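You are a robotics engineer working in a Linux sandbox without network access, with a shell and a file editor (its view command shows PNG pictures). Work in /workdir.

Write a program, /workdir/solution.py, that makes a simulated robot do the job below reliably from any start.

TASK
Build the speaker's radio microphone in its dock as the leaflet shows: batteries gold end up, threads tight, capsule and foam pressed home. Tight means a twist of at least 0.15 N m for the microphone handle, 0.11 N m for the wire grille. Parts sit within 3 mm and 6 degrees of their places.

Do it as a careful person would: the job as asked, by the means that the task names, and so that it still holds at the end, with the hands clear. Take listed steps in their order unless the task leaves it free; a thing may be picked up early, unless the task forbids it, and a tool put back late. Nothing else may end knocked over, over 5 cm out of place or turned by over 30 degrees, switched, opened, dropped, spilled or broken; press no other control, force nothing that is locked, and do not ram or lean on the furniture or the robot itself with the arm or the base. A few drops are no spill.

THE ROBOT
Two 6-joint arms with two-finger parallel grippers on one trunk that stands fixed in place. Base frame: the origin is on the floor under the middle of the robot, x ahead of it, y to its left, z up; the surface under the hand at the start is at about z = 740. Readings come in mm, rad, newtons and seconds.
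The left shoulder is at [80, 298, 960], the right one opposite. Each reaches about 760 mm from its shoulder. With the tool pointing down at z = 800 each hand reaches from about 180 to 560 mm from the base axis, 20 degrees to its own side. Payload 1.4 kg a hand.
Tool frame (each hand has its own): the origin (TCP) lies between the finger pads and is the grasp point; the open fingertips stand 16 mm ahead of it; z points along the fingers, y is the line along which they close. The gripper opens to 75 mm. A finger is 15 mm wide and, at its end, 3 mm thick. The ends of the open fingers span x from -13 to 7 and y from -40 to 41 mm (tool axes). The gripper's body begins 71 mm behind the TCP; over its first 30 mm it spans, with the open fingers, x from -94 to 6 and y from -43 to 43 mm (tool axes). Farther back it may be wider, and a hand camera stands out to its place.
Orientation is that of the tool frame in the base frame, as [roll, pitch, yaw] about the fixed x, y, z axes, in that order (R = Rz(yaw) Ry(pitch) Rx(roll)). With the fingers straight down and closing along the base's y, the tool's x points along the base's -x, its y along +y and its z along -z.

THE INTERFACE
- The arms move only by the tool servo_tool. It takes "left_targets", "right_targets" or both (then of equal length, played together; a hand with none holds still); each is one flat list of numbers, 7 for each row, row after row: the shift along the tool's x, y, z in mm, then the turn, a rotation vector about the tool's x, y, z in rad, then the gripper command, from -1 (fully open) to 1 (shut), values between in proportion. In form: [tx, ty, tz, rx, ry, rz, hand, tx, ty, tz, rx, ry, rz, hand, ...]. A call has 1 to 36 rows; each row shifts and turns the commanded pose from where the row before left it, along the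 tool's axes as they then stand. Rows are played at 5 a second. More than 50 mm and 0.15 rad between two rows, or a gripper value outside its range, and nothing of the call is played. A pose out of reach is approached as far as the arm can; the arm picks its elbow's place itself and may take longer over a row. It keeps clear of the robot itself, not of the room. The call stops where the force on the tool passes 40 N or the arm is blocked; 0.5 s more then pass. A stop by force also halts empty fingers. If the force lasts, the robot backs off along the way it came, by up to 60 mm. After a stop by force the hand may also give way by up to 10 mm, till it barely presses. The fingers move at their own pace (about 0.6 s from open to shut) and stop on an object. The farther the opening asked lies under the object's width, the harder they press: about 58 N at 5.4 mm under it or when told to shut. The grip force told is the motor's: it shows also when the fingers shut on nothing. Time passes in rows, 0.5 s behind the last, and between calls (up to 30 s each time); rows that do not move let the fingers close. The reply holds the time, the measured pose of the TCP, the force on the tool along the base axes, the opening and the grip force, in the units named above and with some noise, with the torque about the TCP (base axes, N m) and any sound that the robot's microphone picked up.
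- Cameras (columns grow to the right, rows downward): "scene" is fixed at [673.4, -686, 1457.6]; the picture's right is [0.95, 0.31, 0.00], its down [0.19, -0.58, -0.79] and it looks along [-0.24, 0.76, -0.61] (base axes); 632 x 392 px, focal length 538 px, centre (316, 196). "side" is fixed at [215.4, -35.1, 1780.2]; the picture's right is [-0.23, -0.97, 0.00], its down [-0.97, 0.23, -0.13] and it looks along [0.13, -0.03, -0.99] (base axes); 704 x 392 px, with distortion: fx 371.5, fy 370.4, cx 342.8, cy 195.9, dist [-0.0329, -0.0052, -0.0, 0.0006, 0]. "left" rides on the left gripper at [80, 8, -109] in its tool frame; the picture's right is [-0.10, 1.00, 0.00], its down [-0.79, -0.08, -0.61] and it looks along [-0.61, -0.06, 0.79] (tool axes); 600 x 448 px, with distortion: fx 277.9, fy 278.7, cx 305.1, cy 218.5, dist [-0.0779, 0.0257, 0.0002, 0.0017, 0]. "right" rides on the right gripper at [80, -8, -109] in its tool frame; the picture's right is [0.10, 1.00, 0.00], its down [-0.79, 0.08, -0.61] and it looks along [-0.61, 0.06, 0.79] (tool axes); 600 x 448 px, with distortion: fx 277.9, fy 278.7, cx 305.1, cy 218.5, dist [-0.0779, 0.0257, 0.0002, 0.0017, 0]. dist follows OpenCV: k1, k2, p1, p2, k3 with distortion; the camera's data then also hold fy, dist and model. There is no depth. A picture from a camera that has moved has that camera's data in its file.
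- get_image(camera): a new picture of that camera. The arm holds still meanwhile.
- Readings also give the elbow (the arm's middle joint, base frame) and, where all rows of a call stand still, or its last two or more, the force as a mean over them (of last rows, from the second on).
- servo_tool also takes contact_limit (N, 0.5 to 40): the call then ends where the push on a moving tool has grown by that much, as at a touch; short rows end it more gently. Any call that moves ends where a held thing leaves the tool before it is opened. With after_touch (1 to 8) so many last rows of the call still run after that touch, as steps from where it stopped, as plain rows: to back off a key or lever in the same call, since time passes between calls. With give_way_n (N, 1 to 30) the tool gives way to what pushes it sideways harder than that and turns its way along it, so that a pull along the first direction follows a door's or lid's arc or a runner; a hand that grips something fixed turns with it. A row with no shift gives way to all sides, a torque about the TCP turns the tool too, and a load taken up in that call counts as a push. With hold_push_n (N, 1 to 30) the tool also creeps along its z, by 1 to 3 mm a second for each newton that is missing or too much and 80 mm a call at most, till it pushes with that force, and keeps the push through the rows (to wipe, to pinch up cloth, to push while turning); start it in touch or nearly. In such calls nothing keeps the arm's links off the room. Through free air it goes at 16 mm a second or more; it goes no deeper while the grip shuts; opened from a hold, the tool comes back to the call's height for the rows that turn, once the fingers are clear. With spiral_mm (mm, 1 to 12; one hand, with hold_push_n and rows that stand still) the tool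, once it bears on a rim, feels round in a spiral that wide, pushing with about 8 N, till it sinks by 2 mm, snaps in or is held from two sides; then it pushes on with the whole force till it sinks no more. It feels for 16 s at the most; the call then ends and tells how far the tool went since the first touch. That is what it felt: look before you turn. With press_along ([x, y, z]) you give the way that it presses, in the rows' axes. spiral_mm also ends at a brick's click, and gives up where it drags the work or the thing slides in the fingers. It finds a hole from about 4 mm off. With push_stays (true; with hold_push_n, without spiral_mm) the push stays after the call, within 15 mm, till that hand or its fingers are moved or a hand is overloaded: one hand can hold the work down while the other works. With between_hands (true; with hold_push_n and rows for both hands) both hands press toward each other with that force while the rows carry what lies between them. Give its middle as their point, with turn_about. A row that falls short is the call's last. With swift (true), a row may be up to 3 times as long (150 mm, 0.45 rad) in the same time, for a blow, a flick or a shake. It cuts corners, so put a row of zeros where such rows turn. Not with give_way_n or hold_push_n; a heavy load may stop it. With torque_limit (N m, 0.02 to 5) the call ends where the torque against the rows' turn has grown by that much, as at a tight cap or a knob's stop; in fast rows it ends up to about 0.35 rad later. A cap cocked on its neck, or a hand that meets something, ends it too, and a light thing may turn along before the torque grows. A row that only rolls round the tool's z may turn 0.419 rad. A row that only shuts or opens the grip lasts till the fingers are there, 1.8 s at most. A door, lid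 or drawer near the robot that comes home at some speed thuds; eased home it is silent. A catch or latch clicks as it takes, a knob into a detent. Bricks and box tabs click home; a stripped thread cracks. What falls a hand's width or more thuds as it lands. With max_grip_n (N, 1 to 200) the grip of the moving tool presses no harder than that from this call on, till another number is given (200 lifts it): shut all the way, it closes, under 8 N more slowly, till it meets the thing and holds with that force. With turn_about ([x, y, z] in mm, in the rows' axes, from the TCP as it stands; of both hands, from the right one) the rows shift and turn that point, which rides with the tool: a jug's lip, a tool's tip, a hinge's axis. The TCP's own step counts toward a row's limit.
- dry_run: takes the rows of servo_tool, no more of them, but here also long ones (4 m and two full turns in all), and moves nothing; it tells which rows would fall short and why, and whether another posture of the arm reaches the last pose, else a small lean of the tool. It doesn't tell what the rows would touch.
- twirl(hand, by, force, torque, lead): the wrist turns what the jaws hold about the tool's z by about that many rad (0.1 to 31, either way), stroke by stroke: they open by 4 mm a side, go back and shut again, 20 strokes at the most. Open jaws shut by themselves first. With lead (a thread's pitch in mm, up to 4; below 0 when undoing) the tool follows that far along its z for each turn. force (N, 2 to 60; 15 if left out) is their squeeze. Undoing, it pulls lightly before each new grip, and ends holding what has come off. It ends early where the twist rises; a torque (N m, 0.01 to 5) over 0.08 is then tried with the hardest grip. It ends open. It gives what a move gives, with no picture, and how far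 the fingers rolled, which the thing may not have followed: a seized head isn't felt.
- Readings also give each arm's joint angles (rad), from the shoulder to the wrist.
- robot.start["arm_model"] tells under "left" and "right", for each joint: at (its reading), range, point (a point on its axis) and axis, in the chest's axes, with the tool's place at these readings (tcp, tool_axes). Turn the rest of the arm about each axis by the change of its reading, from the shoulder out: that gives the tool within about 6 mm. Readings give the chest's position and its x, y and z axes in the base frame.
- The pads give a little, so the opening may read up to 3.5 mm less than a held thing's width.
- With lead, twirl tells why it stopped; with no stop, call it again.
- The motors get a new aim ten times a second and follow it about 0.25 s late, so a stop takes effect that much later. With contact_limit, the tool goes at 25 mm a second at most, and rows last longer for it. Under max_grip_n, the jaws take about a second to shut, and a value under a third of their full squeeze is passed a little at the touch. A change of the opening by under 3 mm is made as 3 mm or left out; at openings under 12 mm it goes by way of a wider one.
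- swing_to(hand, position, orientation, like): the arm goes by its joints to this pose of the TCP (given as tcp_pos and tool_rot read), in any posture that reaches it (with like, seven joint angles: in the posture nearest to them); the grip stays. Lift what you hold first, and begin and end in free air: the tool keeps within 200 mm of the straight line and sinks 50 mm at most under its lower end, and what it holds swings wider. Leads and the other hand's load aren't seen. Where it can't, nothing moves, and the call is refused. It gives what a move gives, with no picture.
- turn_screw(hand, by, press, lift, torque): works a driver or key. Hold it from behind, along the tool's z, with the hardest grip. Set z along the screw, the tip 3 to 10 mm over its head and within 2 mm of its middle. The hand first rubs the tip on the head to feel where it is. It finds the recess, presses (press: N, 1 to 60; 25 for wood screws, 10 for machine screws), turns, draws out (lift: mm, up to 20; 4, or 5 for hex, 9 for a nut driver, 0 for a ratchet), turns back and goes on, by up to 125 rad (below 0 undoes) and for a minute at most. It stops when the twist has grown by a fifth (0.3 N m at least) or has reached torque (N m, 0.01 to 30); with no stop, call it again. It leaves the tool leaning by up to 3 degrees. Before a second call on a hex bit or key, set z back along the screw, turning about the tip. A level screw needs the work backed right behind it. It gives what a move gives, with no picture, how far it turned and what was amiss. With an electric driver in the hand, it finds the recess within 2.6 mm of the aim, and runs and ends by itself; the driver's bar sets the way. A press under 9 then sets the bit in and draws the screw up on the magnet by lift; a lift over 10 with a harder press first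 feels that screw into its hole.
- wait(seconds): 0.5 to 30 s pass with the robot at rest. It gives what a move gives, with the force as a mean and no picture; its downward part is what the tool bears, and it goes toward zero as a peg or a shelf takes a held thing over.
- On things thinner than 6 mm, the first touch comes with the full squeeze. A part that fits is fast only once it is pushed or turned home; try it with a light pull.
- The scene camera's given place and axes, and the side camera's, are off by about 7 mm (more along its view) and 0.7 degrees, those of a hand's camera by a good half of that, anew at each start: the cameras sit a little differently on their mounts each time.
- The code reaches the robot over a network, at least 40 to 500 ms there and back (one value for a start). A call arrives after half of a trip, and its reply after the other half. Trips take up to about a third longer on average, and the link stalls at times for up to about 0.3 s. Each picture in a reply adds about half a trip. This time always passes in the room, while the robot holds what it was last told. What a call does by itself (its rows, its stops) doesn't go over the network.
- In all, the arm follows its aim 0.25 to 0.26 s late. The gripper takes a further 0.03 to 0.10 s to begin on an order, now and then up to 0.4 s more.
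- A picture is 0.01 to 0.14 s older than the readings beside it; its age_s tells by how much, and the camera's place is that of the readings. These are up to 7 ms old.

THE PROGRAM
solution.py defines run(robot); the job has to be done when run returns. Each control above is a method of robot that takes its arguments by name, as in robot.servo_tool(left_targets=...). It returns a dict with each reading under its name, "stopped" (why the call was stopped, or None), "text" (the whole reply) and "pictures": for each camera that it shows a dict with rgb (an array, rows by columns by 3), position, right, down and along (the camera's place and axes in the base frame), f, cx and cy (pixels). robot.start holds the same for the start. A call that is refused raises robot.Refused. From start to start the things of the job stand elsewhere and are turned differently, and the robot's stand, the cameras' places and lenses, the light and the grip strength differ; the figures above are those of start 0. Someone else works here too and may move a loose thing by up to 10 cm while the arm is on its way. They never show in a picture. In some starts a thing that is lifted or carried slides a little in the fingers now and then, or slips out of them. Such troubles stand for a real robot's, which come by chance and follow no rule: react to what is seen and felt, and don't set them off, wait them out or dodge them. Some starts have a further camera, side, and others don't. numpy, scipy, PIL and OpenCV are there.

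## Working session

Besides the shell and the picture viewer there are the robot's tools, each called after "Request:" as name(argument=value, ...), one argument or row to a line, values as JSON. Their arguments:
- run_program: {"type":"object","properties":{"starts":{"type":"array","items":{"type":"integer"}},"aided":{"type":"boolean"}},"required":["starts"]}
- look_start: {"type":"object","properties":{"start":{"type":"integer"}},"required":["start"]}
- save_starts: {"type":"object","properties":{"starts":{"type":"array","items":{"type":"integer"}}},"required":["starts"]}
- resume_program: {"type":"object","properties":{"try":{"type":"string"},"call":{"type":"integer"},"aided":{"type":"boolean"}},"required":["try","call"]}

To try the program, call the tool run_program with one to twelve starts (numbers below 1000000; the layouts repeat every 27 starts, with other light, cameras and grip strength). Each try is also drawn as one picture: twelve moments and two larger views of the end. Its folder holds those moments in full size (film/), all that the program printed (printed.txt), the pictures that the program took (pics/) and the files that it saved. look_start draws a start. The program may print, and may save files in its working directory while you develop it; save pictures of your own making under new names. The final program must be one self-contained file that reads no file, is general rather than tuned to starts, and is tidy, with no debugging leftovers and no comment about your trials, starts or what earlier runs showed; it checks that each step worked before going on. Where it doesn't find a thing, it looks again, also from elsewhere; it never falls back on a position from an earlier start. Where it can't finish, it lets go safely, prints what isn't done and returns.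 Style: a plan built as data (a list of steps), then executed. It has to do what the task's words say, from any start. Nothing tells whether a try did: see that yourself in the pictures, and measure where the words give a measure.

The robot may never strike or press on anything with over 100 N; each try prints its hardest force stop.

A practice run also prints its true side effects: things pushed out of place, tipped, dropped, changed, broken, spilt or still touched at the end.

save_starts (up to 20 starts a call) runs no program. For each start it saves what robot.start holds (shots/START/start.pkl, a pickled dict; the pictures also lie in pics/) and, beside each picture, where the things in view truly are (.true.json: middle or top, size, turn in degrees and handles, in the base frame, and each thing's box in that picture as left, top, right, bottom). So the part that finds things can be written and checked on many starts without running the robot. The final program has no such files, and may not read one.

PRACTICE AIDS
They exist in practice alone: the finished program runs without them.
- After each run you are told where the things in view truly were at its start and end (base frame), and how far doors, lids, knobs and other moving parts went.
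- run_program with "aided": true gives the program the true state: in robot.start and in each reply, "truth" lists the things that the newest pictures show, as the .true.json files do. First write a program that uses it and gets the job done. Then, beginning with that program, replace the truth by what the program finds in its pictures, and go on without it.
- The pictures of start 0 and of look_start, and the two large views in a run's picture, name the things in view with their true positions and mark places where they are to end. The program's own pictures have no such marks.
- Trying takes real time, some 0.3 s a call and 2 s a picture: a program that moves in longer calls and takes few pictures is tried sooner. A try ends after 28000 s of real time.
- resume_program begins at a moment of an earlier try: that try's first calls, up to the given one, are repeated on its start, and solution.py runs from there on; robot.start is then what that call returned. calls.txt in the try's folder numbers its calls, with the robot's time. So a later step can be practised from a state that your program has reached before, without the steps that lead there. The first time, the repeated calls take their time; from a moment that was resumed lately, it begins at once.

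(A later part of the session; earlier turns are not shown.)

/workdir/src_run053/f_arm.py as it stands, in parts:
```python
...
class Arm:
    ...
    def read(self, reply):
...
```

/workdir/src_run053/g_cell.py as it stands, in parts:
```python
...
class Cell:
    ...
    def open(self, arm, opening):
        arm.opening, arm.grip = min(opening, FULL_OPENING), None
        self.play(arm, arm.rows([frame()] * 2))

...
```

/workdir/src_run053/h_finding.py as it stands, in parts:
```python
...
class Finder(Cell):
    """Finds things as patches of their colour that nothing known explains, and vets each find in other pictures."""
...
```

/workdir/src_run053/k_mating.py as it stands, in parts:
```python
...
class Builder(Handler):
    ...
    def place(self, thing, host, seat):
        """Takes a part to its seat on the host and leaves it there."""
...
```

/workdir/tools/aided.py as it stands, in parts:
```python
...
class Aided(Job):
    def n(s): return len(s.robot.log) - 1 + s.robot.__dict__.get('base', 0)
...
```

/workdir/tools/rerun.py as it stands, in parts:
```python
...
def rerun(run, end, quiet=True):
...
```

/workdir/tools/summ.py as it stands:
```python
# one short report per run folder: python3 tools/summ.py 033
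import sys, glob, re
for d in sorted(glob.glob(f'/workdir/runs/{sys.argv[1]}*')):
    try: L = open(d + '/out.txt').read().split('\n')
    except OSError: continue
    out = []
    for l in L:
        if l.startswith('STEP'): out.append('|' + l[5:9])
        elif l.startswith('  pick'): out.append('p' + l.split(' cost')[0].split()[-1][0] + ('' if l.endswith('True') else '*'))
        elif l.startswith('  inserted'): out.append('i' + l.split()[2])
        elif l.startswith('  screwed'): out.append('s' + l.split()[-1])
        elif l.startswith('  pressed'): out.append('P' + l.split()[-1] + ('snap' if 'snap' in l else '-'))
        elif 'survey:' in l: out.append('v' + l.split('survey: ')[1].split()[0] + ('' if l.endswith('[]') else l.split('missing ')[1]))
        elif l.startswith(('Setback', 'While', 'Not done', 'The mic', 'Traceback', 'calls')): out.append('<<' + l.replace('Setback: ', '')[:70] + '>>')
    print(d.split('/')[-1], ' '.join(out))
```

Request:
run_program(
  starts=[129,130,131,132,133,134,151,111],
  aided=true,
)

```text
start 129: the program ran to its end; ended at 854 s after 418 calls; force stops 0; side effects: none; picture: runs/053_start129/film.png
truly, at the start (base frame, mm): microphone dock middle [379.0, 42.0, 755.0], turned -69.0 degrees; battery barrel middle [607.0, 252.0, 778.0], turned -173.0 degrees; slim battery middle [421.0, 361.0, 765.0], turned 99.0 degrees; slim battery middle [552.0, 226.0, 765.0], turned -120.0 degrees; six-sided ring middle [623.0, 31.0, 744.0], turned -124.0 degrees; channel ring middle [529.0, -135.0, 744.0], turned -93.0 degrees; microphone handle middle [522.0, 125.0, 760.0], turned 90.0 degrees; microphone capsule middle [571.0, 23.0, 751.0], turned 179.0 degrees; wire grille middle [318.0,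 -119.0, 766.0], turned 168.0 degrees; foam windscreen middle [504.0, -1.0, 763.0], turned 174.0 degrees; folded blue t-shirt middle [389.0, -437.0, 769.0], turned -89.0 degrees; folded blue t-shirt middle [385.0, -435.0, 749.0], turned -91.0 degrees; cell holder middle [398.0, 213.0, 753.0], turned -90.0 degrees; pizza box inner wall middle [426.0, 468.0, 741.0], turned to 0.0 degrees (shut 90.0, open 0.0); pizza box wall top middle [426.0, 496.0, 741.0], turned to -0.0 degrees (shut 90.0, open 0.0); pizza box left front ear middle [315.0, 524.0, 741.0], turned to -0.0 degrees (shut 90.0, open 0.0)
truly, at the end (base frame, mm): microphone dock middle [328.0, 53.0, 755.0], turned -153.0 degrees; battery barrel middle [328.0, 53.0, 788.0], turned 25.0 degrees; slim battery middle [321.0, 50.0, 813.0], turned 118.0 degrees; slim battery middle [335.0, 56.0, 813.0], turned -50.0 degrees; six-sided ring middle [328.0, 53.0, 897.0], turned -99.0 degrees; channel ring middle [328.0, 53.0, 906.0], turned 110.0 degrees; microphone handle middle [328.0, 53.0, 867.0], turned 59.0 degrees; microphone capsule middle [327.0, 53.0, 927.0], turned 169.0 degrees; wire grille middle [327.0, 53.0, 937.0], turned -158.0 degrees; foam windscreen middle [327.0, 53.0, 948.0], turned -153.0 degrees; folded blue t-shirt middle [389.0, -437.0, 769.0], turned -89.0 degrees; pizza box left front ear middle [315.0, 524.0, 741.0], turned to -0.0 degrees (shut 90.0, open 0.0); folded blue t-shirt middle [385.0, -435.0, 749.0], turned -91.0 degrees; pizza box left side middle [315.0, 641.0, 741.0], turned to 0.0 degrees (shut 90.0, open 0.0); pizza box wall top middle [426.0, 496.0, 741.0], turned to -0.0 degrees (shut 90.0, open 0.0); pizza box front wall middle [426.0, 524.0, 741.0], turned to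 -0.0 degrees (shut 90.0, open 0.0)
truly, parts that move: pizza box inner wall turns from 90 (shut) to 0 (open) degrees: 0 at the start, 0 to 0 on the way, 0 at the end; pizza box wall top turns from 90 (shut) to 0 (open) degrees: -0 at the start, -0 to -0 on the way, -0 at the end; pizza box left front ear turns from 90 (shut) to 0 (open) degrees: -0 at the start, -0 to -0 on the way, -0 at the end; pizza box front wall turns from 90 (shut) to 0 (open) degrees: -0 at the start, -0 to -0 on the way, -0 at the end; pizza box left side turns from 90 (shut) to 0 (open) degrees: 0 at the start, 0 to 0 on the way, 0 at the end; pizza box right front ear turns from 90 (shut) to 0 (open) degrees: -0 at the start, -0 to -0 on the way, -0 at the end
The microphone is built.

start 130: the program ran to its end; ended at 659 s after 379 calls; force stops 0; side effects: none; picture: runs/053_start130/film.png
truly, at the start (base frame, mm): microphone dock middle [384.0, -56.0, 755.0], turned -87.0 degrees; battery barrel middle [543.0, 89.0, 778.0], turned -146.0 degrees; slim battery middle [253.0, 39.0, 765.0], turned -123.0 degrees; slim battery middle [429.0, 73.0, 765.0], turned 47.0 degrees; six-sided ring middle [314.0, 277.0, 744.0], turned 94.0 degrees; channel ring middle [577.0, -224.0, 744.0], turned -29.0 degrees; microphone handle middle [535.0, -32.0, 760.0], turned 99.0 degrees; microphone capsule middle [279.0, -49.0, 751.0], turned -45.0 degrees; wire grille middle [490.0, -260.0, 766.0], turned -51.0 degrees; foam windscreen middle [485.0, -176.0, 763.0], turned 170.0 degrees; capsule holder middle [348.0, -172.0, 748.0], turned -90.0 degrees; cell holder middle [348.0, 113.0, 753.0], turned -90.0 degrees; pizza box inner wall middle [376.0, 368.0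, 741.0], turned to 0.0 degrees (shut 90.0, open 0.0); pizza box wall top middle [376.0, 396.0, 741.0], turned to -0.0 degrees (shut 90.0, open 0.0); pizza box left front ear middle [265.0, 424.0, 741.0], turned to -0.0 degrees (shut 90.0, open 0.0); pizza box front wall middle [376.0, 424.0, 741.0], turned to -0.0 degrees (shut 90.0, open 0.0)
truly, at the end (base frame, mm): microphone dock middle [360.0, -289.0, 755.0], turned -106.0 degrees; battery barrel middle [360.0, -289.0, 788.0], turned -108.0 degrees; slim battery middle [362.0, -282.0, 813.0], turned 153.0 degrees; slim battery middle [357.0, -296.0, 813.0], turned 78.0 degrees; six-sided ring middle [360.0, -289.0, 897.0], turned 25.0 degrees; channel ring middle [359.0, -289.0, 906.0], turned -39.0 degrees; microphone handle middle [360.0, -289.0, 867.0], turned 75.0 degrees; microphone capsule middle [360.0, -289.0, 927.0], turned -142.0 degrees; wire grille middle [360.0, -289.0, 937.0], turned 14.0 degrees; foam windscreen middle [360.0, -289.0, 948.0], turned -119.0 degrees; folded blue t-shirt middle [339.0, -537.0, 769.0], turned -89.0 degrees; pizza box left side middle [265.0, 541.0, 741.0], turned to 0.0 degrees (shut 90.0, open 0.0); folded blue t-shirt middle [335.0, -535.0, 749.0], turned -91.0 degrees; pizza box left front ear middle [265.0, 424.0, 741.0], turned to -0.0 degrees (shut 90.0, open 0.0); pizza box left back ear middle [265.0, 657.0, 741.0], turned to 0.0 degrees (shut 90.0, open 0.0); pizza box middle [376.0, 541.0, 741.0], turned 0.0 degrees
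truly, parts that move: pizza box inner wall turns from 90 (shut) to 0 (open) degrees: 0 at the start, 0 to 0 on the way, 0 at the end; pizza box wall top turns from 90 (shut) to 0 (open) degrees: -0 at the start, -0 to -0 on the way, -0 at the end; pizza box left front ear turns from 90 (shut) to 0 (open) degrees: -0 at the start, -0 to -0 on the way, -0 at the end; pizza box front wall turns from 90 (shut) to 0 (open) degrees: -0 at the start, -0 to -0 on the way, -0 at the end; pizza box right front ear turns from 90 (shut) to 0 (open) degrees: -0 at the start, -0 to -0 on the way, -0 at the end; pizza box left side turns from 90 (shut) to 0 (open) degrees: 0 at the start, 0 to 0 on the way, 0 at the end; pizza box left back ear turns from 90 (shut) to 0 (open) degrees: 0 at the start, 0 to 0 on the way, 0 at the end
The microphone is built.

start 131: the program ran to its end; ended at 707 s after 370 calls; force stops 0; side effects: none; picture: runs/053_start131/film.png
truly, at the start (base frame, mm): microphone dock middle [385.0, -111.0, 755.0], turned -19.0 degrees; battery barrel middle [315.0, 93.0, 778.0], turned -136.0 degrees; slim battery middle [297.0, 36.0, 765.0], turned 80.0 degrees; slim battery middle [376.0, 178.0, 765.0], turned -41.0 degrees; six-sided ring middle [507.0, 139.0, 744.0], turned 38.0 degrees; channel ring middle [519.0, -59.0, 744.0], turned 171.0 degrees; microphone handle middle [534.0, 10.0, 760.0], turned -63.0 degrees; microphone capsule middle [534.0, -244.0, 751.0], turned -26.0 degrees; wire grille middle [557.0, -130.0, 766.0], turned -136.0 degrees; foam windscreen middle [385.0, -299.0, 763.0], turned -169.0 degrees; capsule holder middle [398.0, -222.0, 748.0], turned -90.0 degrees; pizza box left side middle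 [315.0, 491.0, 741.0], turned to 0.0 degrees (shut 90.0, open 0.0); pizza box left front ear middle [315.0, 374.0, 741.0], turned to -0.0 degrees (shut 90.0, open 0.0); pizza box middle [426.0, 491.0, 741.0], turned 0.0 degrees; pizza box left back ear middle [315.0, 607.0, 741.0], turned to 0.0 degrees (shut 90.0, open 0.0); pizza box front wall middle [426.0, 374.0, 741.0], turned to -0.0 degrees (shut 90.0, open 0.0)
truly, at the end (base frame, mm): microphone dock middle [303.0, -80.0, 755.0], turned -139.0 degrees; battery barrel middle [303.0, -80.0, 788.0], turned -140.0 degrees; slim battery middle [310.0, -76.0, 813.0], turned 122.0 degrees; six-sided ring middle [303.0, -80.0, 897.0], turned 31.0 degrees; channel ring middle [303.0, -80.0, 906.0], turned 113.0 degrees; microphone handle middle [303.0, -80.0, 867.0], turned 30.0 degrees; microphone capsule middle [303.0, -80.0, 927.0], turned 144.0 degrees; wire grille middle [303.0, -80.0, 937.0], turned -120.0 degrees; foam windscreen middle [303.0, -80.0, 948.0], turned 134.0 degrees; pizza box left side middle [315.0, 491.0, 741.0], turned to 0.0 degrees (shut 90.0, open 0.0); pizza box left front ear middle [315.0, 374.0, 741.0], turned to -0.0 degrees (shut 90.0, open 0.0); folded blue t-shirt middle [389.0, -587.0, 769.0], turned -89.0 degrees; folded blue t-shirt middle [385.0, -585.0, 749.0], turned -91.0 degrees; pizza box middle [426.0, 491.0, 741.0], turned 0.0 degrees; pizza box front wall middle [426.0, 374.0, 741.0], turned to -0.0 degrees (shut 90.0, open 0.0); pizza box back wall middle [426.0, 608.0, 741.0], turned to -0.0 degrees (shut 90.0, open 0.0)
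truly, parts that move: pizza box left side turns from 90 (shut) to 0 (open) degrees: 0 at the start, 0 to 0 on the way, 0 at the end; pizza box left front ear turns from 90 (shut) to 0 (open) degrees: -0 at the start, -0 to -0 on the way, -0 at the end; pizza box left back ear turns from 90 (shut) to 0 (open) degrees: 0 at the start, 0 to 0 on the way, 0 at the end; pizza box front wall turns from 90 (shut) to 0 (open) degrees: -0 at the start, -0 to -0 on the way, -0 at the end; pizza box inner wall turns from 90 (shut) to 0 (open) degrees: 0 at the start, 0 to 0 on the way, 0 at the end; pizza box wall top turns from 90 (shut) to 0 (open) degrees: -0 at the start, -0 to -0 on the way, -0 at the end; pizza box right front ear turns from 90 (shut) to 0 (open) degrees: -0 at the start, -0 to -0 on the way, -0 at the end; pizza box back wall turns from 90 (shut) to 0 (open) degrees: -0 at the start, -0 to -0 on the way, -0 at the end
The microphone is built.

start 132: the program ran to its end; ended at 961 s after 433 calls; force stops 0; side effects: none; picture: runs/053_start132/film.png
truly, at the start (base frame, mm): microphone dock middle [238.0, -2.0, 755.0], turned -160.0 degrees; battery barrel middle [453.0, 15.0, 778.0], turned 179.0 degrees; slim battery middle [499.0, -13.0, 765.0], turned 155.0 degrees; slim battery middle [378.0, -236.0, 765.0], turned -147.0 degrees; six-sided ring middle [472.0, 119.0, 744.0], turned 15.0 degrees; channel ring middle [597.0, -239.0, 744.0], turned -142.0 degrees; microphone handle middle [383.0, 237.0, 760.0], turned 77.0 degrees; microphone capsule middle [208.0, 122.0, 751.0], turned 138.0 degrees; wire grille middle [202.0, -175.0, 766.0], turned 152.0 degrees; foam windscreen middle [449.0, -112.0, 763.0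], turned 58.0 degrees; cell holder middle [298.0, 163.0, 753.0], turned -90.0 degrees; capsule holder middle [298.0, -122.0, 748.0], turned -90.0 degrees; pizza box inner wall middle [326.0, 418.0, 741.0], turned to 0.0 degrees (shut 90.0, open 0.0); pizza box wall top middle [326.0, 446.0, 741.0], turned to -0.0 degrees (shut 90.0, open 0.0); pizza box front wall middle [326.0, 474.0, 741.0], turned to -0.0 degrees (shut 90.0, open 0.0); leaflet middle [703.0, 81.0, 873.0], turned -95.0 degrees
truly, at the end (base frame, mm): microphone dock middle [238.0, -2.0, 755.0], turned -161.0 degrees; battery barrel middle [238.0, -2.0, 787.0], turned 18.0 degrees; slim battery middle [246.0, 0.0, 813.0], turned -71.0 degrees; slim battery middle [230.0, -4.0, 813.0], turned -20.0 degrees; six-sided ring middle [238.0, -3.0, 897.0], turned -176.0 degrees; channel ring middle [238.0, -3.0, 906.0], turned -98.0 degrees; microphone handle middle [238.0, -2.0, 867.0], turned 29.0 degrees; microphone capsule middle [238.0, -2.0, 927.0], turned 90.0 degrees; wire grille middle [238.0, -2.0, 937.0], turned 106.0 degrees; foam windscreen middle [238.0, -2.0, 948.0], turned -110.0 degrees; folded blue t-shirt middle [289.0, -487.0, 769.0], turned -89.0 degrees; folded blue t-shirt middle [285.0, -485.0, 749.0], turned -91.0 degrees; pizza box left front ear middle [215.0, 474.0, 741.0], turned to -0.0 degrees (shut 90.0, open 0.0); pizza box left side middle [215.0, 591.0, 741.0], turned to 0.0 degrees (shut 90.0, open 0.0); pizza box front wall middle [326.0, 474.0, 741.0], turned to -0.0 degrees (shut 90.0, open 0.0); pizza box wall top middle [326.0, 446.0, 741.0], turned to -0.0 degrees (shut 90.0, open 0.0)
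truly, parts that move: pizza box inner wall turns from 90 (shut) to 0 (open) degrees: 0 at the start, 0 to 0 on the way, 0 at the end; pizza box wall top turns from 90 (shut) to 0 (open) degrees: -0 at the start, -0 to -0 on the way, -0 at the end; pizza box front wall turns from 90 (shut) to 0 (open) degrees: -0 at the start, -0 to -0 on the way, -0 at the end; pizza box right front ear turns from 90 (shut) to 0 (open) degrees: -0 at the start, -0 to -0 on the way, -0 at the end; pizza box left front ear turns from 90 (shut) to 0 (open) degrees: -0 at the start, -0 to -0 on the way, -0 at the end; pizza box left side turns from 90 (shut) to 0 (open) degrees: 0 at the start, 0 to 0 on the way, 0 at the end
Setback: the channel ring is not where it should be.
The microphone is built.

start 133: the program ran to its end; ended at 769 s after 414 calls; force stops 0; side effects: none; picture: runs/053_start133/film.png
truly, at the start (base frame, mm): microphone dock middle [637.0, 71.0, 755.0], turned 81.0 degrees; battery barrel middle [641.0, 229.0, 778.0], turned -134.0 degrees; slim battery middle [356.0, -40.0, 765.0], turned 48.0 degrees; slim battery middle [387.0, 12.0, 765.0], turned 86.0 degrees; six-sided ring middle [487.0, 257.0, 744.0], turned -8.0 degrees; channel ring middle [572.0, -198.0, 744.0], turned 130.0 degrees; microphone handle middle [531.0, 123.0, 760.0], turned 91.0 degrees; microphone capsule middle [376.0, -161.0, 751.0], turned -6.0 degrees; wire grille middle [476.0, -88.0, 766.0], turned -44.0 degrees; foam windscreen middle [482.0, -254.0, 763.0], turned 112.0 degrees; folded blue t-shirt middle [439.0, -537.0, 769.0], turned -89.0 degrees; folded blue t-shirt middle [435.0, -535.0, 749.0], turned -91.0 degrees; cell holder middle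 [448.0, 113.0, 753.0], turned -90.0 degrees; pizza box left front ear middle [365.0, 424.0, 741.0], turned to -0.0 degrees (shut 90.0, open 0.0); capsule holder middle [448.0, -172.0, 748.0], turned -90.0 degrees; pizza box inner wall middle [476.0, 368.0, 741.0], turned to 0.0 degrees (shut 90.0, open 0.0)
truly, at the end (base frame, mm): microphone dock middle [370.0, 273.0, 755.0], turned 100.0 degrees; battery barrel middle [370.0, 273.0, 788.0], turned -82.0 degrees; slim battery middle [370.0, 265.0, 813.0], turned 120.0 degrees; slim battery middle [369.0, 281.0, 813.0], turned 156.0 degrees; six-sided ring middle [370.0, 273.0, 897.0], turned -40.0 degrees; channel ring middle [369.0, 273.0, 906.0], turned 52.0 degrees; microphone handle middle [370.0, 273.0, 867.0], turned -142.0 degrees; microphone capsule middle [370.0, 273.0, 927.0], turned -124.0 degrees; foam windscreen middle [370.0, 273.0, 948.0], turned 94.0 degrees; pizza box left side middle [365.0, 541.0, 741.0], turned to 0.0 degrees (shut 90.0, open 0.0); pizza box left front ear middle [365.0, 424.0, 741.0], turned to -0.0 degrees (shut 90.0, open 0.0); folded blue t-shirt middle [439.0, -537.0, 769.0], turned -89.0 degrees; folded blue t-shirt middle [435.0, -535.0, 749.0], turned -91.0 degrees; pizza box left back ear middle [365.0, 657.0, 741.0], turned to 0.0 degrees (shut 90.0, open 0.0); pizza box middle [476.0, 541.0, 741.0], turned 0.0 degrees; pizza box front wall middle [476.0, 424.0, 741.0], turned to -0.0 degrees (shut 90.0, open 0.0)
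truly, parts that move: pizza box left front ear turns from 90 (shut) to 0 (open) degrees: -0 at the start, -0 to -0 on the way, -0 at the end; pizza box inner wall turns from 90 (shut) to 0 (open) degrees: 0 at the start, 0 to 0 on the way, 0 at the end; pizza box wall top turns from 90 (shut) to 0 (open) degrees: -0 at the start, -0 to -0 on the way, -0 at the end; pizza box front wall turns from 90 (shut) to 0 (open) degrees: -0 at the start, -0 to -0 on the way, -0 at the end; pizza box left side turns from 90 (shut) to 0 (open) degrees: 0 at the start, 0 to 0 on the way, 0 at the end; pizza box right front ear turns from 90 (shut) to 0 (open) degrees: -0 at the start, -0 to -0 on the way, -0 at the end; pizza box left back ear turns from 90 (shut) to 0 (open) degrees: 0 at the start, 0 to 0 on the way, 0 at the end
Setback: the right arm was stopped: stopped in row 11 (right hand): the held thing left the tool; the commanded pose is now the measured one.
The microphone is built.

start 134: the program ran to its end; ended at 587 s after 355 calls; force stops 0; side effects: none; picture: runs/053_start134/film.png
truly, at the start (base frame, mm): microphone dock middle [531.0, 158.0, 755.0], turned -73.0 degrees; battery barrel middle [461.0, 274.0, 778.0], turned -89.0 degrees; slim battery middle [486.0, -38.0, 765.0], turned -100.0 degrees; slim battery middle [468.0, 323.0, 765.0], turned -32.0 degrees; six-sided ring middle [313.0, 176.0, 744.0], turned -121.0 degrees; channel ring middle [321.0, -82.0, 744.0], turned 46.0 degrees; microphone handle middle [523.0, -119.0, 760.0], turned -89.0 degrees; microphone capsule middle [428.0, -176.0, 751.0], turned -125.0 degrees; wire grille middle [363.0, 63.0, 766.0], turned -173.0 degrees; foam windscreen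 middle [330.0, -169.0, 763.0], turned 160.0 degrees; folded blue t-shirt middle [389.0, -437.0, 769.0], turned -89.0 degrees; folded blue t-shirt middle [385.0, -435.0, 749.0], turned -91.0 degrees; cell holder middle [398.0, 213.0, 753.0], turned -90.0 degrees; capsule holder middle [398.0, -72.0, 748.0], turned -90.0 degrees; pizza box inner wall middle [426.0, 468.0, 741.0], turned to 0.0 degrees (shut 90.0, open 0.0); pizza box left front ear middle [315.0, 524.0, 741.0], turned to -0.0 degrees (shut 90.0, open 0.0)
truly, at the end (base frame, mm): microphone dock middle [325.0, 374.0, 755.0], turned -122.0 degrees; battery barrel middle [325.0, 374.0, 788.0], turned -123.0 degrees; slim battery middle [321.0, 368.0, 813.0], turned 64.0 degrees; slim battery middle [330.0, 381.0, 813.0], turned 56.0 degrees; six-sided ring middle [325.0, 375.0, 897.0], turned -138.0 degrees; channel ring middle [325.0, 375.0, 906.0], turned 18.0 degrees; microphone handle middle [325.0, 374.0, 867.0], turned -94.0 degrees; microphone capsule middle [325.0, 374.0, 927.0], turned -91.0 degrees; wire grille middle [325.0, 375.0, 937.0], turned -96.0 degrees; foam windscreen middle [325.0, 375.0, 948.0], turned -124.0 degrees; pizza box left front ear middle [315.0, 524.0, 741.0], turned to -0.0 degrees (shut 90.0, open 0.0); folded blue t-shirt middle [389.0, -437.0, 769.0], turned -89.0 degrees; folded blue t-shirt middle [385.0, -435.0, 749.0], turned -91.0 degrees; pizza box left side middle [315.0, 641.0, 741.0], turned to 0.0 degrees (shut 90.0, open 0.0); pizza box wall top middle [426.0, 496.0, 741.0], turned to -0.0 degrees (shut 90.0, open 0.0); pizza box inner wall middle [426.0, 468.0, 741.0], turned to 0.0 degrees (shut 90.0, open 0.0)
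truly, parts that move: pizza box inner wall turns from 90 (shut) to 0 (open) degrees: 0 at the start, 0 to 0 on the way, 0 at the end; pizza box left front ear turns from 90 (shut) to 0 (open) degrees: -0 at the start, -0 to -0 on the way, -0 at the end; pizza box wall top turns from 90 (shut) to 0 (open) degrees: -0 at the start, -0 to -0 on the way, -0 at the end; pizza box front wall turns from 90 (shut) to 0 (open) degrees: -0 at the start, -0 to -0 on the way, -0 at the end; pizza box left side turns from 90 (shut) to 0 (open) degrees: 0 at the start, 0 to 0 on the way, 0 at the end; pizza box right front ear turns from 90 (shut) to 0 (open) degrees: -0 at the start, -0 to -0 on the way, -0 at the end
The microphone is built.

start 151: the program ran to its end; ended at 676 s after 378 calls; force stops 0; side effects: none; picture: runs/053_start151/film.png
truly, at the start (base frame, mm): microphone dock middle [402.0, -94.0, 755.0], turned -11.0 degrees; battery barrel middle [198.0, -29.0, 778.0], turned -150.0 degrees; slim battery middle [522.0, -6.0, 765.0], turned -92.0 degrees; slim battery middle [232.0, 73.0, 765.0], turned 179.0 degrees; six-sided ring middle [446.0, 54.0, 744.0], turned 48.0 degrees; channel ring middle [412.0, -331.0, 744.0], turned 156.0 degrees; microphone handle middle [440.0, 183.0, 760.0], turned -128.0 degrees; microphone capsule middle [501.0, -88.0, 751.0], turned -113.0 degrees; wire grille middle [266.0, -120.0, 766.0], turned -41.0 degrees; foam windscreen middle [495.0, -253.0, 763.0], turned 103.0 degrees; cell holder middle [298.0, 63.0, 753.0], turned -90.0 degrees; capsule holder middle [298.0, -222.0, 748.0], turned -90.0 degrees; pizza box inner wall middle [326.0, 318.0, 741.0], turned to 0.0 degrees (shut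 90.0, open 0.0); pizza box wall top middle [326.0, 346.0, 741.0], turned to -0.0 degrees (shut 90.0, open 0.0); pizza box front wall middle [326.0, 374.0, 741.0], turned to -0.0 degrees (shut 90.0, open 0.0); pizza box left front ear middle [215.0, 374.0, 741.0], turned to -0.0 degrees (shut 90.0, open 0.0)
truly, at the end (base frame, mm): microphone dock middle [390.0, -215.0, 755.0], turned 89.0 degrees; battery barrel middle [390.0, -215.0, 788.0], turned -92.0 degrees; slim battery middle [389.0, -223.0, 813.0], turned 115.0 degrees; slim battery middle [391.0, -207.0, 813.0], turned 116.0 degrees; six-sided ring middle [390.0, -214.0, 897.0], turned 103.0 degrees; channel ring middle [390.0, -215.0, 906.0], turned 168.0 degrees; microphone handle middle [390.0, -215.0, 867.0], turned 101.0 degrees; microphone capsule middle [390.0, -215.0, 927.0], turned 128.0 degrees; wire grille middle [390.0, -215.0, 937.0], turned 109.0 degrees; foam windscreen middle [390.0, -215.0, 948.0], turned -178.0 degrees; pizza box left side middle [215.0, 491.0, 741.0], turned to 0.0 degrees (shut 90.0, open 0.0); folded blue t-shirt middle [289.0, -587.0, 769.0], turned -89.0 degrees; folded blue t-shirt middle [285.0, -585.0, 749.0], turned -91.0 degrees; pizza box middle [326.0, 491.0, 741.0], turned 0.0 degrees; pizza box left front ear middle [215.0, 374.0, 741.0], turned to -0.0 degrees (shut 90.0, open 0.0); pizza box left back ear middle [215.0, 607.0, 741.0], turned to 0.0 degrees (shut 90.0, open 0.0)
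truly, parts that move: pizza box inner wall turns from 90 (shut) to 0 (open) degrees: 0 at the start, 0 to 0 on the way, 0 at the end; pizza box wall top turns from 90 (shut) to 0 (open) degrees: -0 at the start, -0 to -0 on the way, -0 at the end; pizza box front wall turns from 90 (shut) to 0 (open) degrees: -0 at the start, -0 to -0 on the way, -0 at the end; pizza box left front ear turns from 90 (shut) to 0 (open) degrees: -0 at the start, -0 to -0 on the way, -0 at the end; pizza box right front ear turns from 90 (shut) to 0 (open) degrees: -0 at the start, -0 to -0 on the way, -0 at the end; pizza box right side turns from 90 (shut) to 0 (open) degrees: 0 at the start, 0 to 0 on the way, 0 at the end; pizza box left side turns from 90 (shut) to 0 (open) degrees: 0 at the start, 0 to 0 on the way, 0 at the end; pizza box left back ear turns from 90 (shut) to 0 (open) degrees: 0 at the start, 0 to 0 on the way, 0 at the end
Setback: the dock is not where it should be.
Setback: a fingertip reaches too far into the ring.
The microphone is built.

start 111: the program ran to its end; ended at 1280 s after 613 calls; force stops 0; side effects: none; picture: runs/053_start111/film.png
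truly, at the start (base frame, mm): microphone dock middle [453.0, -104.0, 755.0], turned -95.0 degrees; battery barrel middle [524.0, 99.0, 778.0], turned -72.0 degrees; slim battery middle [306.0, -145.0, 765.0], turned 48.0 degrees; slim battery middle [333.0, 187.0, 765.0], turned 20.0 degrees; six-sided ring middle [552.0, 178.0, 744.0], turned 111.0 degrees; channel ring middle [614.0, 73.0, 744.0], turned -170.0 degrees; microphone handle middle [318.0, -66.0, 760.0], turned 19.0 degrees; microphone capsule middle [510.0, 30.0, 751.0], turned -73.0 degrees; wire grille middle [621.0, -174.0, 766.0], turned -179.0 degrees; foam windscreen middle [495.0, -268.0, 763.0], turned -55.0 degrees; capsule holder middle [398.0, -222.0, 748.0], turned -90.0 degrees; pizza box left front ear middle [315.0, 374.0, 741.0], turned to -0.0 degrees (shut 90.0, open 0.0); pizza box left side middle [315.0, 491.0, 741.0], turned to 0.0 degrees (shut 90.0, open 0.0); pizza box front wall middle [426.0, 374.0, 741.0], turned to -0.0 degrees (shut 90.0, open 0.0); pizza box middle [426.0, 491.0, 741.0], turned 0.0 degrees; pizza box wall top middle [426.0, 346.0, 741.0], turned to -0.0 degrees (shut 90.0, open 0.0)
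truly, at the end (base frame, mm): microphone dock middle [423.0, 226.0, 755.0], turned -180.0 degrees; battery barrel middle [423.0, 226.0, 788.0], turned 0.0 degrees; slim battery middle [431.0, 225.0, 813.0], turned 11.0 degrees; slim battery middle [415.0, 226.0, 813.0], turned 84.0 degrees; six-sided ring middle [423.0, 225.0, 897.0], turned 74.0 degrees; channel ring middle [423.0, 226.0, 906.0], turned -60.0 degrees; microphone handle middle [423.0, 226.0, 867.0], turned 157.0 degrees; microphone capsule middle [423.0, 226.0, 927.0], turned -115.0 degrees; wire grille middle [650.0, -156.0, 766.0], turned -58.0 degrees; foam windscreen middle [495.0, -268.0, 763.0], turned -55.0 degrees; pizza box left side middle [315.0, 491.0, 741.0], turned to 0.0 degrees (shut 90.0, open 0.0); folded blue t-shirt middle [389.0, -587.0, 769.0], turned -89.0 degrees; pizza box left front ear middle [315.0, 374.0, 741.0], turned to -0.0 degrees (shut 90.0, open 0.0); pizza box left back ear middle [315.0, 607.0, 741.0], turned to 0.0 degrees (shut 90.0, open 0.0); folded blue t-shirt middle [385.0, -585.0, 749.0], turned -91.0 degrees; pizza box middle [426.0, 491.0, 741.0], turned 0.0 degrees
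truly, parts that move: pizza box left front ear turns from 90 (shut) to 0 (open) degrees: -0 at the start, -0 to -0 on the way, -0 at the end; pizza box left side turns from 90 (shut) to 0 (open) degrees: 0 at the start, 0 to 0 on the way, 0 at the end; pizza box front wall turns from 90 (shut) to 0 (open) degrees: -0 at the start, -0 to -0 on the way, -0 at the end; pizza box wall top turns from 90 (shut) to 0 (open) degrees: -0 at the start, -0 to -0 on the way, -0 at the end; pizza box inner wall turns from 90 (shut) to 0 (open) degrees: 0 at the start, 0 to 0 on the way, 0 at the end; pizza box right front ear turns from 90 (shut) to 0 (open) degrees: -0 at the start, -0 to -0 on the way, -0 at the end; pizza box left back ear turns from 90 (shut) to 0 (open) degrees: 0 at the start, 0 to 0 on the way, 0 at the end; pizza box right side turns from 90 (shut) to 0 (open) degrees: 0 at the start, 0 to 0 on the way, 0 at the end
Setback: the handle is not where it should be.
Setback: the channel ring is not where it should be.
Setback: the right arm was stopped: stopped in row 5 (right hand): the held thing left the tool; the commanded pose is now the measured one.
Setback: the grille is not found.
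Not done: grille, foam.
```

```bash
cd /workdir; python3 tools/summ.py 053; sed -n '/STEP grille/,$p' runs/053_start111/out.txt | grep -v checkpoint | cut -c1-190; rm -f view/a.png;  python3 tools/peek.py 053_start111,grille,440,620,15
```

```text
053_start111 v14 |dock pl |barr pl i5 |batt pl i4 |batt pl i6 |hand pl <<the handle is not where it should be.>> v3 |hand pl i14 s12.8 |six- pl i7 |chan pl <<the channel ring is not where it should be.>> v3 |chan pl i7 |caps pl i7 P24snap |gril pr* <<the right arm was stopped: stopped in row 5 (right hand): the held thi>> v45['grille'] |gril <<the grille is not found.>> v45['grille'] |gril <<the grille is not found.>> <<Not done: grille, foam.>> <<calls 614 cpu 286>>
053_start129 v14 |dock pl |barr pl i7 |batt pl i8 |batt pl i7 |hand pl i8 s12.8 |six- pl* pl i7 |chan pr i8 |caps pl* pr i7 P22snap |gril pl i11 s12.7 |foam pr i18 P16snap <<The microphone is built.>> <<calls 419 cpu 168>>
053_start130 v14 |dock pr |barr pr i6 |batt pr i9 |batt pr i4 |hand pr i8 s12.8 |six- pl* pr i4 |chan pr i9 |caps pr i11 P17snap |gril pr i7 s12.7 |foam pr i10 P14snap <<The microphone is built.>> <<calls 380 cpu 158>>
053_start131 v14 |dock pl |barr pl i7 |batt pl i7 |batt pr i7 |hand pl i10 s12.7 |six- pl i6 |chan pr i8 |caps pr i7 P17snap |gril pr i12 s12.6 |foam pr i11 P16snap <<The microphone is built.>> <<calls 371 cpu 172>>
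053_start132 v14 |dock |barr pl i9 |batt pr i6 |batt pr i4 |hand pl i8 s13.0 |six- pl i35 |chan pr <<the channel ring is not where it should be.>> v3 |chan pr i7 |caps pl i22 P23snap |gril pr i5 s12.7 |foam pr i16 P16snap <<The microphone is built.>> <<calls 434 cpu 161>>
053_start133 v14 |dock pl |barr pl i9 |batt pl i8 |batt pl i7 |hand pl i6 s12.8 |six- pl i3 |chan pr* <<the right arm was stopped: stopped in row 11 (right hand): the held th>> v3 |chan pl i5 |caps pl i7 P22snap |gril pl i9 s12.6 |foam pr* pl i13 P18snap <<The microphone is built.>> <<calls 415 cpu 163>>
053_start134 v14 |dock pl |barr pl i15 |batt pl i6 |batt pl i4 |hand pl i6 s12.8 |six- pl i4 |chan pl i6 |caps pl i6 P21snap |gril pl i8 s12.7 |foam pl i18 P15- <<The microphone is built.>> <<calls 356 cpu 168>>
053_start151 v14 |dock pr <<the dock is not where it should be.>> v3 |dock pr |barr pr i4 |batt pr i7 |batt pr i5 |hand pl i9 s12.8 |six- pr <<a fingertip reaches too far into the ring.>> v3 |six- pr i9 |chan pr i5 |caps pl i3 P22snap |gril pr i7 s12.6 |foam pr i11 P17snap <<The microphone is built.>> <<calls 379 cpu 177>>
STEP grille
  pick grille right cost 8.5 opening 67 direct False
  [296] r w67.0 grille:0.69/129/1.0 est [ 599.1 -182.3  765.8] t0.0 y-0 | [621.0, -174.0, 766.0] t0 y-179.0 z[740.0, 792.0]
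  [301] r w67.0 grille:0.67/136/1.0 est [ 599.1 -182.3  765.8] t0.1 y0 | [621.0, -174.0, 766.0] t0 y-179.0 z[740.0, 792.0]
  [305] r w46.0 grille:0.66/124/0.9 est [ 596.8 -180.6  816.6] t0.5 y0 | [618.0, -173.0, 816.0] t1 y-178.0 z[789.0, 842.0]
   [306] stopped: stopped in row 5 (right hand): the held thing left the tool; the commanded pose is now the measured one
Setback: the right arm was stopped: stopped in row 5 (right hand): the held thing left the tool; the commanded pose is now the measured one.
  [308] review at [array([ 552.1, -144.5,  760. ])]
  [462] survey: 45 views, missing ['grille']
STEP grille
Setback: the grille is not found.
  [463] review at [array([626.8,  73. , 760. ])]
  [612] survey: 45 views, missing ['grille']
STEP grille
Setback: the grille is not found.
Not done: grille, foam.
calls 614 cpu 286
```

View /workdir/view/a.png

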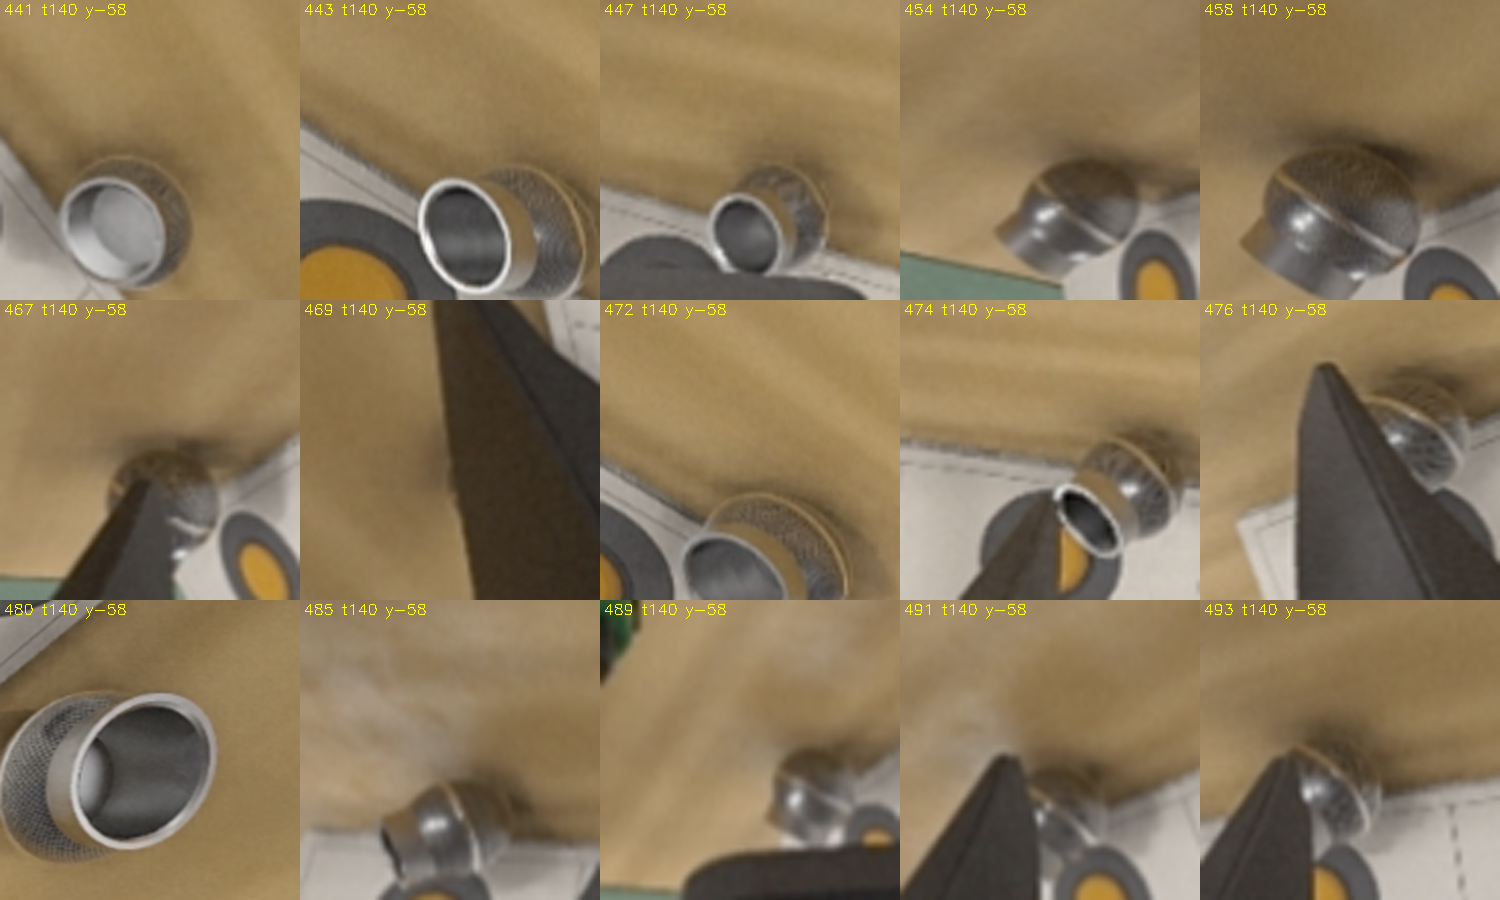

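```bash
cd /workdir && cat > /tmp/t3.py <<'E'
exec(open('/workdir/tools/rerun.py').read())
oc=Finder.crossings; osf=Finder.sight_fallen; ov=Finder.vet; oi=Finder.inspect
def P(*a): print(*a,file=sys.stderr)
def cr(s,views,thing):
    r=oc(s,views,thing); P('crossings',s.n(),len(views),[p.round() for p in r]); return r
def sf(s,views,thing,place):
    r=osf(s,views,thing,place); P('  sight',place.round(),[(round(x.score,2),x.level and round(x.level),round(np.degrees(np.arccos(x.attitude[2,2])))) for x in r]); return r
def vet(s,thing,sg,views,bar):
    ov(s,thing,sg,views,bar); P('  vet',thing.name,[v.seen.get(thing) and (round(v.seen[thing].score,2),round(v.seen[thing].share,2)) for v in views][-4:], thing.known)
def ins(s,place):
    P('inspect',s.n(),place.round()); return oi(s,place)
Finder.crossings=cr; Finder.sight_fallen=sf; Finder.vet=vet; Finder.inspect=ins
c = rerun('053_start111', 462)
pickle.dump(c.views and None,open('/tmp/x.pkl','wb'))
E
SRC=src_run053 timeout 550 python3 /tmp/t3.py 2>&1 | tail -70
```

```text
inspect 308 [ 552. -144.  760.]
crossings 315 3 [array([710., -53., 777.]), array([619., 374., 759.]), array([725.,  75., 759.])]
  sight [710. -53. 777.] [(np.float64(0.31), 789, 54)]
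  sight [619. 374. 759.] [(np.float64(0.6), None, 159), (np.float64(0.56), 760, 18)]
  sight [725.  75. 759.] [(np.float64(0.4), 777, 108), (np.float64(0.35), None, 100)]
inspect 315 [619. 374. 759.]
  sight [619. 374. 759.] [(np.float64(0.63), 768, 18), (np.float64(0.58), None, 0)]
  vet grille [(np.float64(0.21), np.float64(1.0)), (np.float64(0.22), np.float64(1.0)), (np.float64(0.25), np.float64(1.0))] False
  vet grille [(np.float64(0.25), np.float64(1.0)), (np.float64(0.19), np.float64(1.0)), (np.float64(0.25), np.float64(1.0))] False
inspect 322 [725.  75. 759.]
  sight [725.  75. 759.] [(np.float64(0.33), 768, 72), (np.float64(0.32), None, 79)]
  vet grille [(np.float64(0.2), np.float64(1.0)), (np.float64(0.22), np.float64(1.0)), (np.float64(0.18), np.float64(1.0))] False
  vet grille [(np.float64(0.18), np.float64(1.0)), (np.float64(0.19), np.float64(1.0)), (np.float64(0.16), np.float64(1.0))] False
crossings 359 17 [array([706., -55., 777.]), array([609., 372., 753.]), array([719.,  72., 762.]), array([624., 375., 756.])]
  sight [706. -55. 777.] [(np.float64(0.33), 759, 18), (np.float64(0.31), None, 0)]
  sight [609. 372. 753.] [(np.float64(0.6), 760, 36), (np.float64(0.59), None, 79)]
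  sight [719.  72. 762.] [(np.float64(0.38), 748, 144), (np.float64(0.31), None, 100)]
  sight [624. 375. 756.] [(np.float64(0.61), 760, 36), (np.float64(0.6), None, 79)]
inspect 359 [624. 375. 756.]
  sight [624. 375. 756.] [(np.float64(0.67), None, 0), (np.float64(0.64), 770, 0)]
  vet grille [(np.float64(0.22), np.float64(1.0)), (np.float64(0.17), np.float64(1.0)), (np.float64(0.19), np.float64(1.0))] False
  vet grille [(np.float64(0.24), np.float64(1.0)), (np.float64(0.2), np.float64(1.0)), (np.float64(0.17), np.float64(1.0))] False
inspect 366 [609. 372. 753.]
  sight [609. 372. 753.] [(np.float64(0.64), 766, 18), (np.float64(0.6), None, 0)]
  vet grille [(np.float64(0.16), np.float64(1.0)), (np.float64(0.23), np.float64(1.0)), (np.float64(0.19), np.float64(1.0))] False
  vet grille [(np.float64(0.17), np.float64(1.0)), (np.float64(0.16), np.float64(1.0)), (np.float64(0.17), np.float64(1.0))] False
crossings 401 28 [array([706., -55., 777.]), array([606., 373., 750.]), array([719.,  72., 762.]), array([386., 233., 957.])]
  sight [706. -55. 777.] [(np.float64(0.4), 759, 0), (np.float64(0.36), None, 119)]
  sight [606. 373. 750.] [(np.float64(0.61), 756, 36), (np.float64(0.61), None, 79)]
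  sight [719.  72. 762.] [(np.float64(0.46), 744, 144), (np.float64(0.37), None, 79)]
  sight [386. 233. 957.] []
inspect 401 [606. 373. 750.]
  sight [606. 373. 750.] [(np.float64(0.6), 766, 18), (np.float64(0.56), None, 79)]
  vet grille [(np.float64(0.17), np.float64(1.0)), (np.float64(0.16), np.float64(1.0)), (np.float64(0.26), np.float64(1.0))] False
  vet grille [(np.float64(0.24), np.float64(1.0)), (np.float64(0.15), np.float64(1.0)), (np.float64(0.26), np.float64(1.0))] False
inspect 408 [719.  72. 762.]
  sight [719.  72. 762.] [(np.float64(0.39), 744, 144), (np.float64(0.35), None, 79)]
  vet grille [(np.float64(0.29), np.float64(1.0)), (np.float64(0.15), np.float64(1.0)), (np.float64(0.26), np.float64(1.0))] False
  vet grille [(np.float64(0.13), np.float64(1.0)), (np.float64(0.19), np.float64(1.0)), (np.float64(0.2), np.float64(1.0))] False
crossings 447 28 [array([706., -55., 777.]), array([717.,  73., 765.]), array([607., 372., 753.]), array([708.,  72., 777.])]
  sight [706. -55. 777.] [(np.float64(0.42), 759, 36), (np.float64(0.37), None, 119)]
  sight [717.  73. 765.] [(np.float64(0.45), 750, 144), (np.float64(0.39), None, 0)]
  sight [607. 372. 753.] [(np.float64(0.61), None, 79), (np.float64(0.6), 762, 36)]
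  sight [708.  72. 777.] [(np.float64(0.43), 759, 144), (np.float64(0.35), None, 0)]
inspect 447 [607. 372. 753.]
  sight [607. 372. 753.] [(np.float64(0.6), 766, 18), (np.float64(0.56), None, 79)]
  vet grille [(np.float64(0.17), np.float64(1.0)), (np.float64(0.14), np.float64(1.0)), (np.float64(0.24), np.float64(1.0))] False
  vet grille [(np.float64(0.24), np.float64(1.0)), (np.float64(0.17), np.float64(1.0)), (np.float64(0.24), np.float64(1.0))] False
inspect 456 [717.  73. 765.]
  sight [717.  73. 765.] [(np.float64(0.4), 747, 36), (np.float64(0.31), None, 159)]
  vet grille [(np.float64(0.16), np.float64(1.0)), (np.float64(0.0), np.float64(0.78)), (np.float64(0.19), np.float64(1.0))] False
  vet grille [(np.float64(0.1), np.float64(1.0)), (np.float64(0.17), np.float64(1.0)), (np.float64(0.19), np.float64(1.0))] False
```

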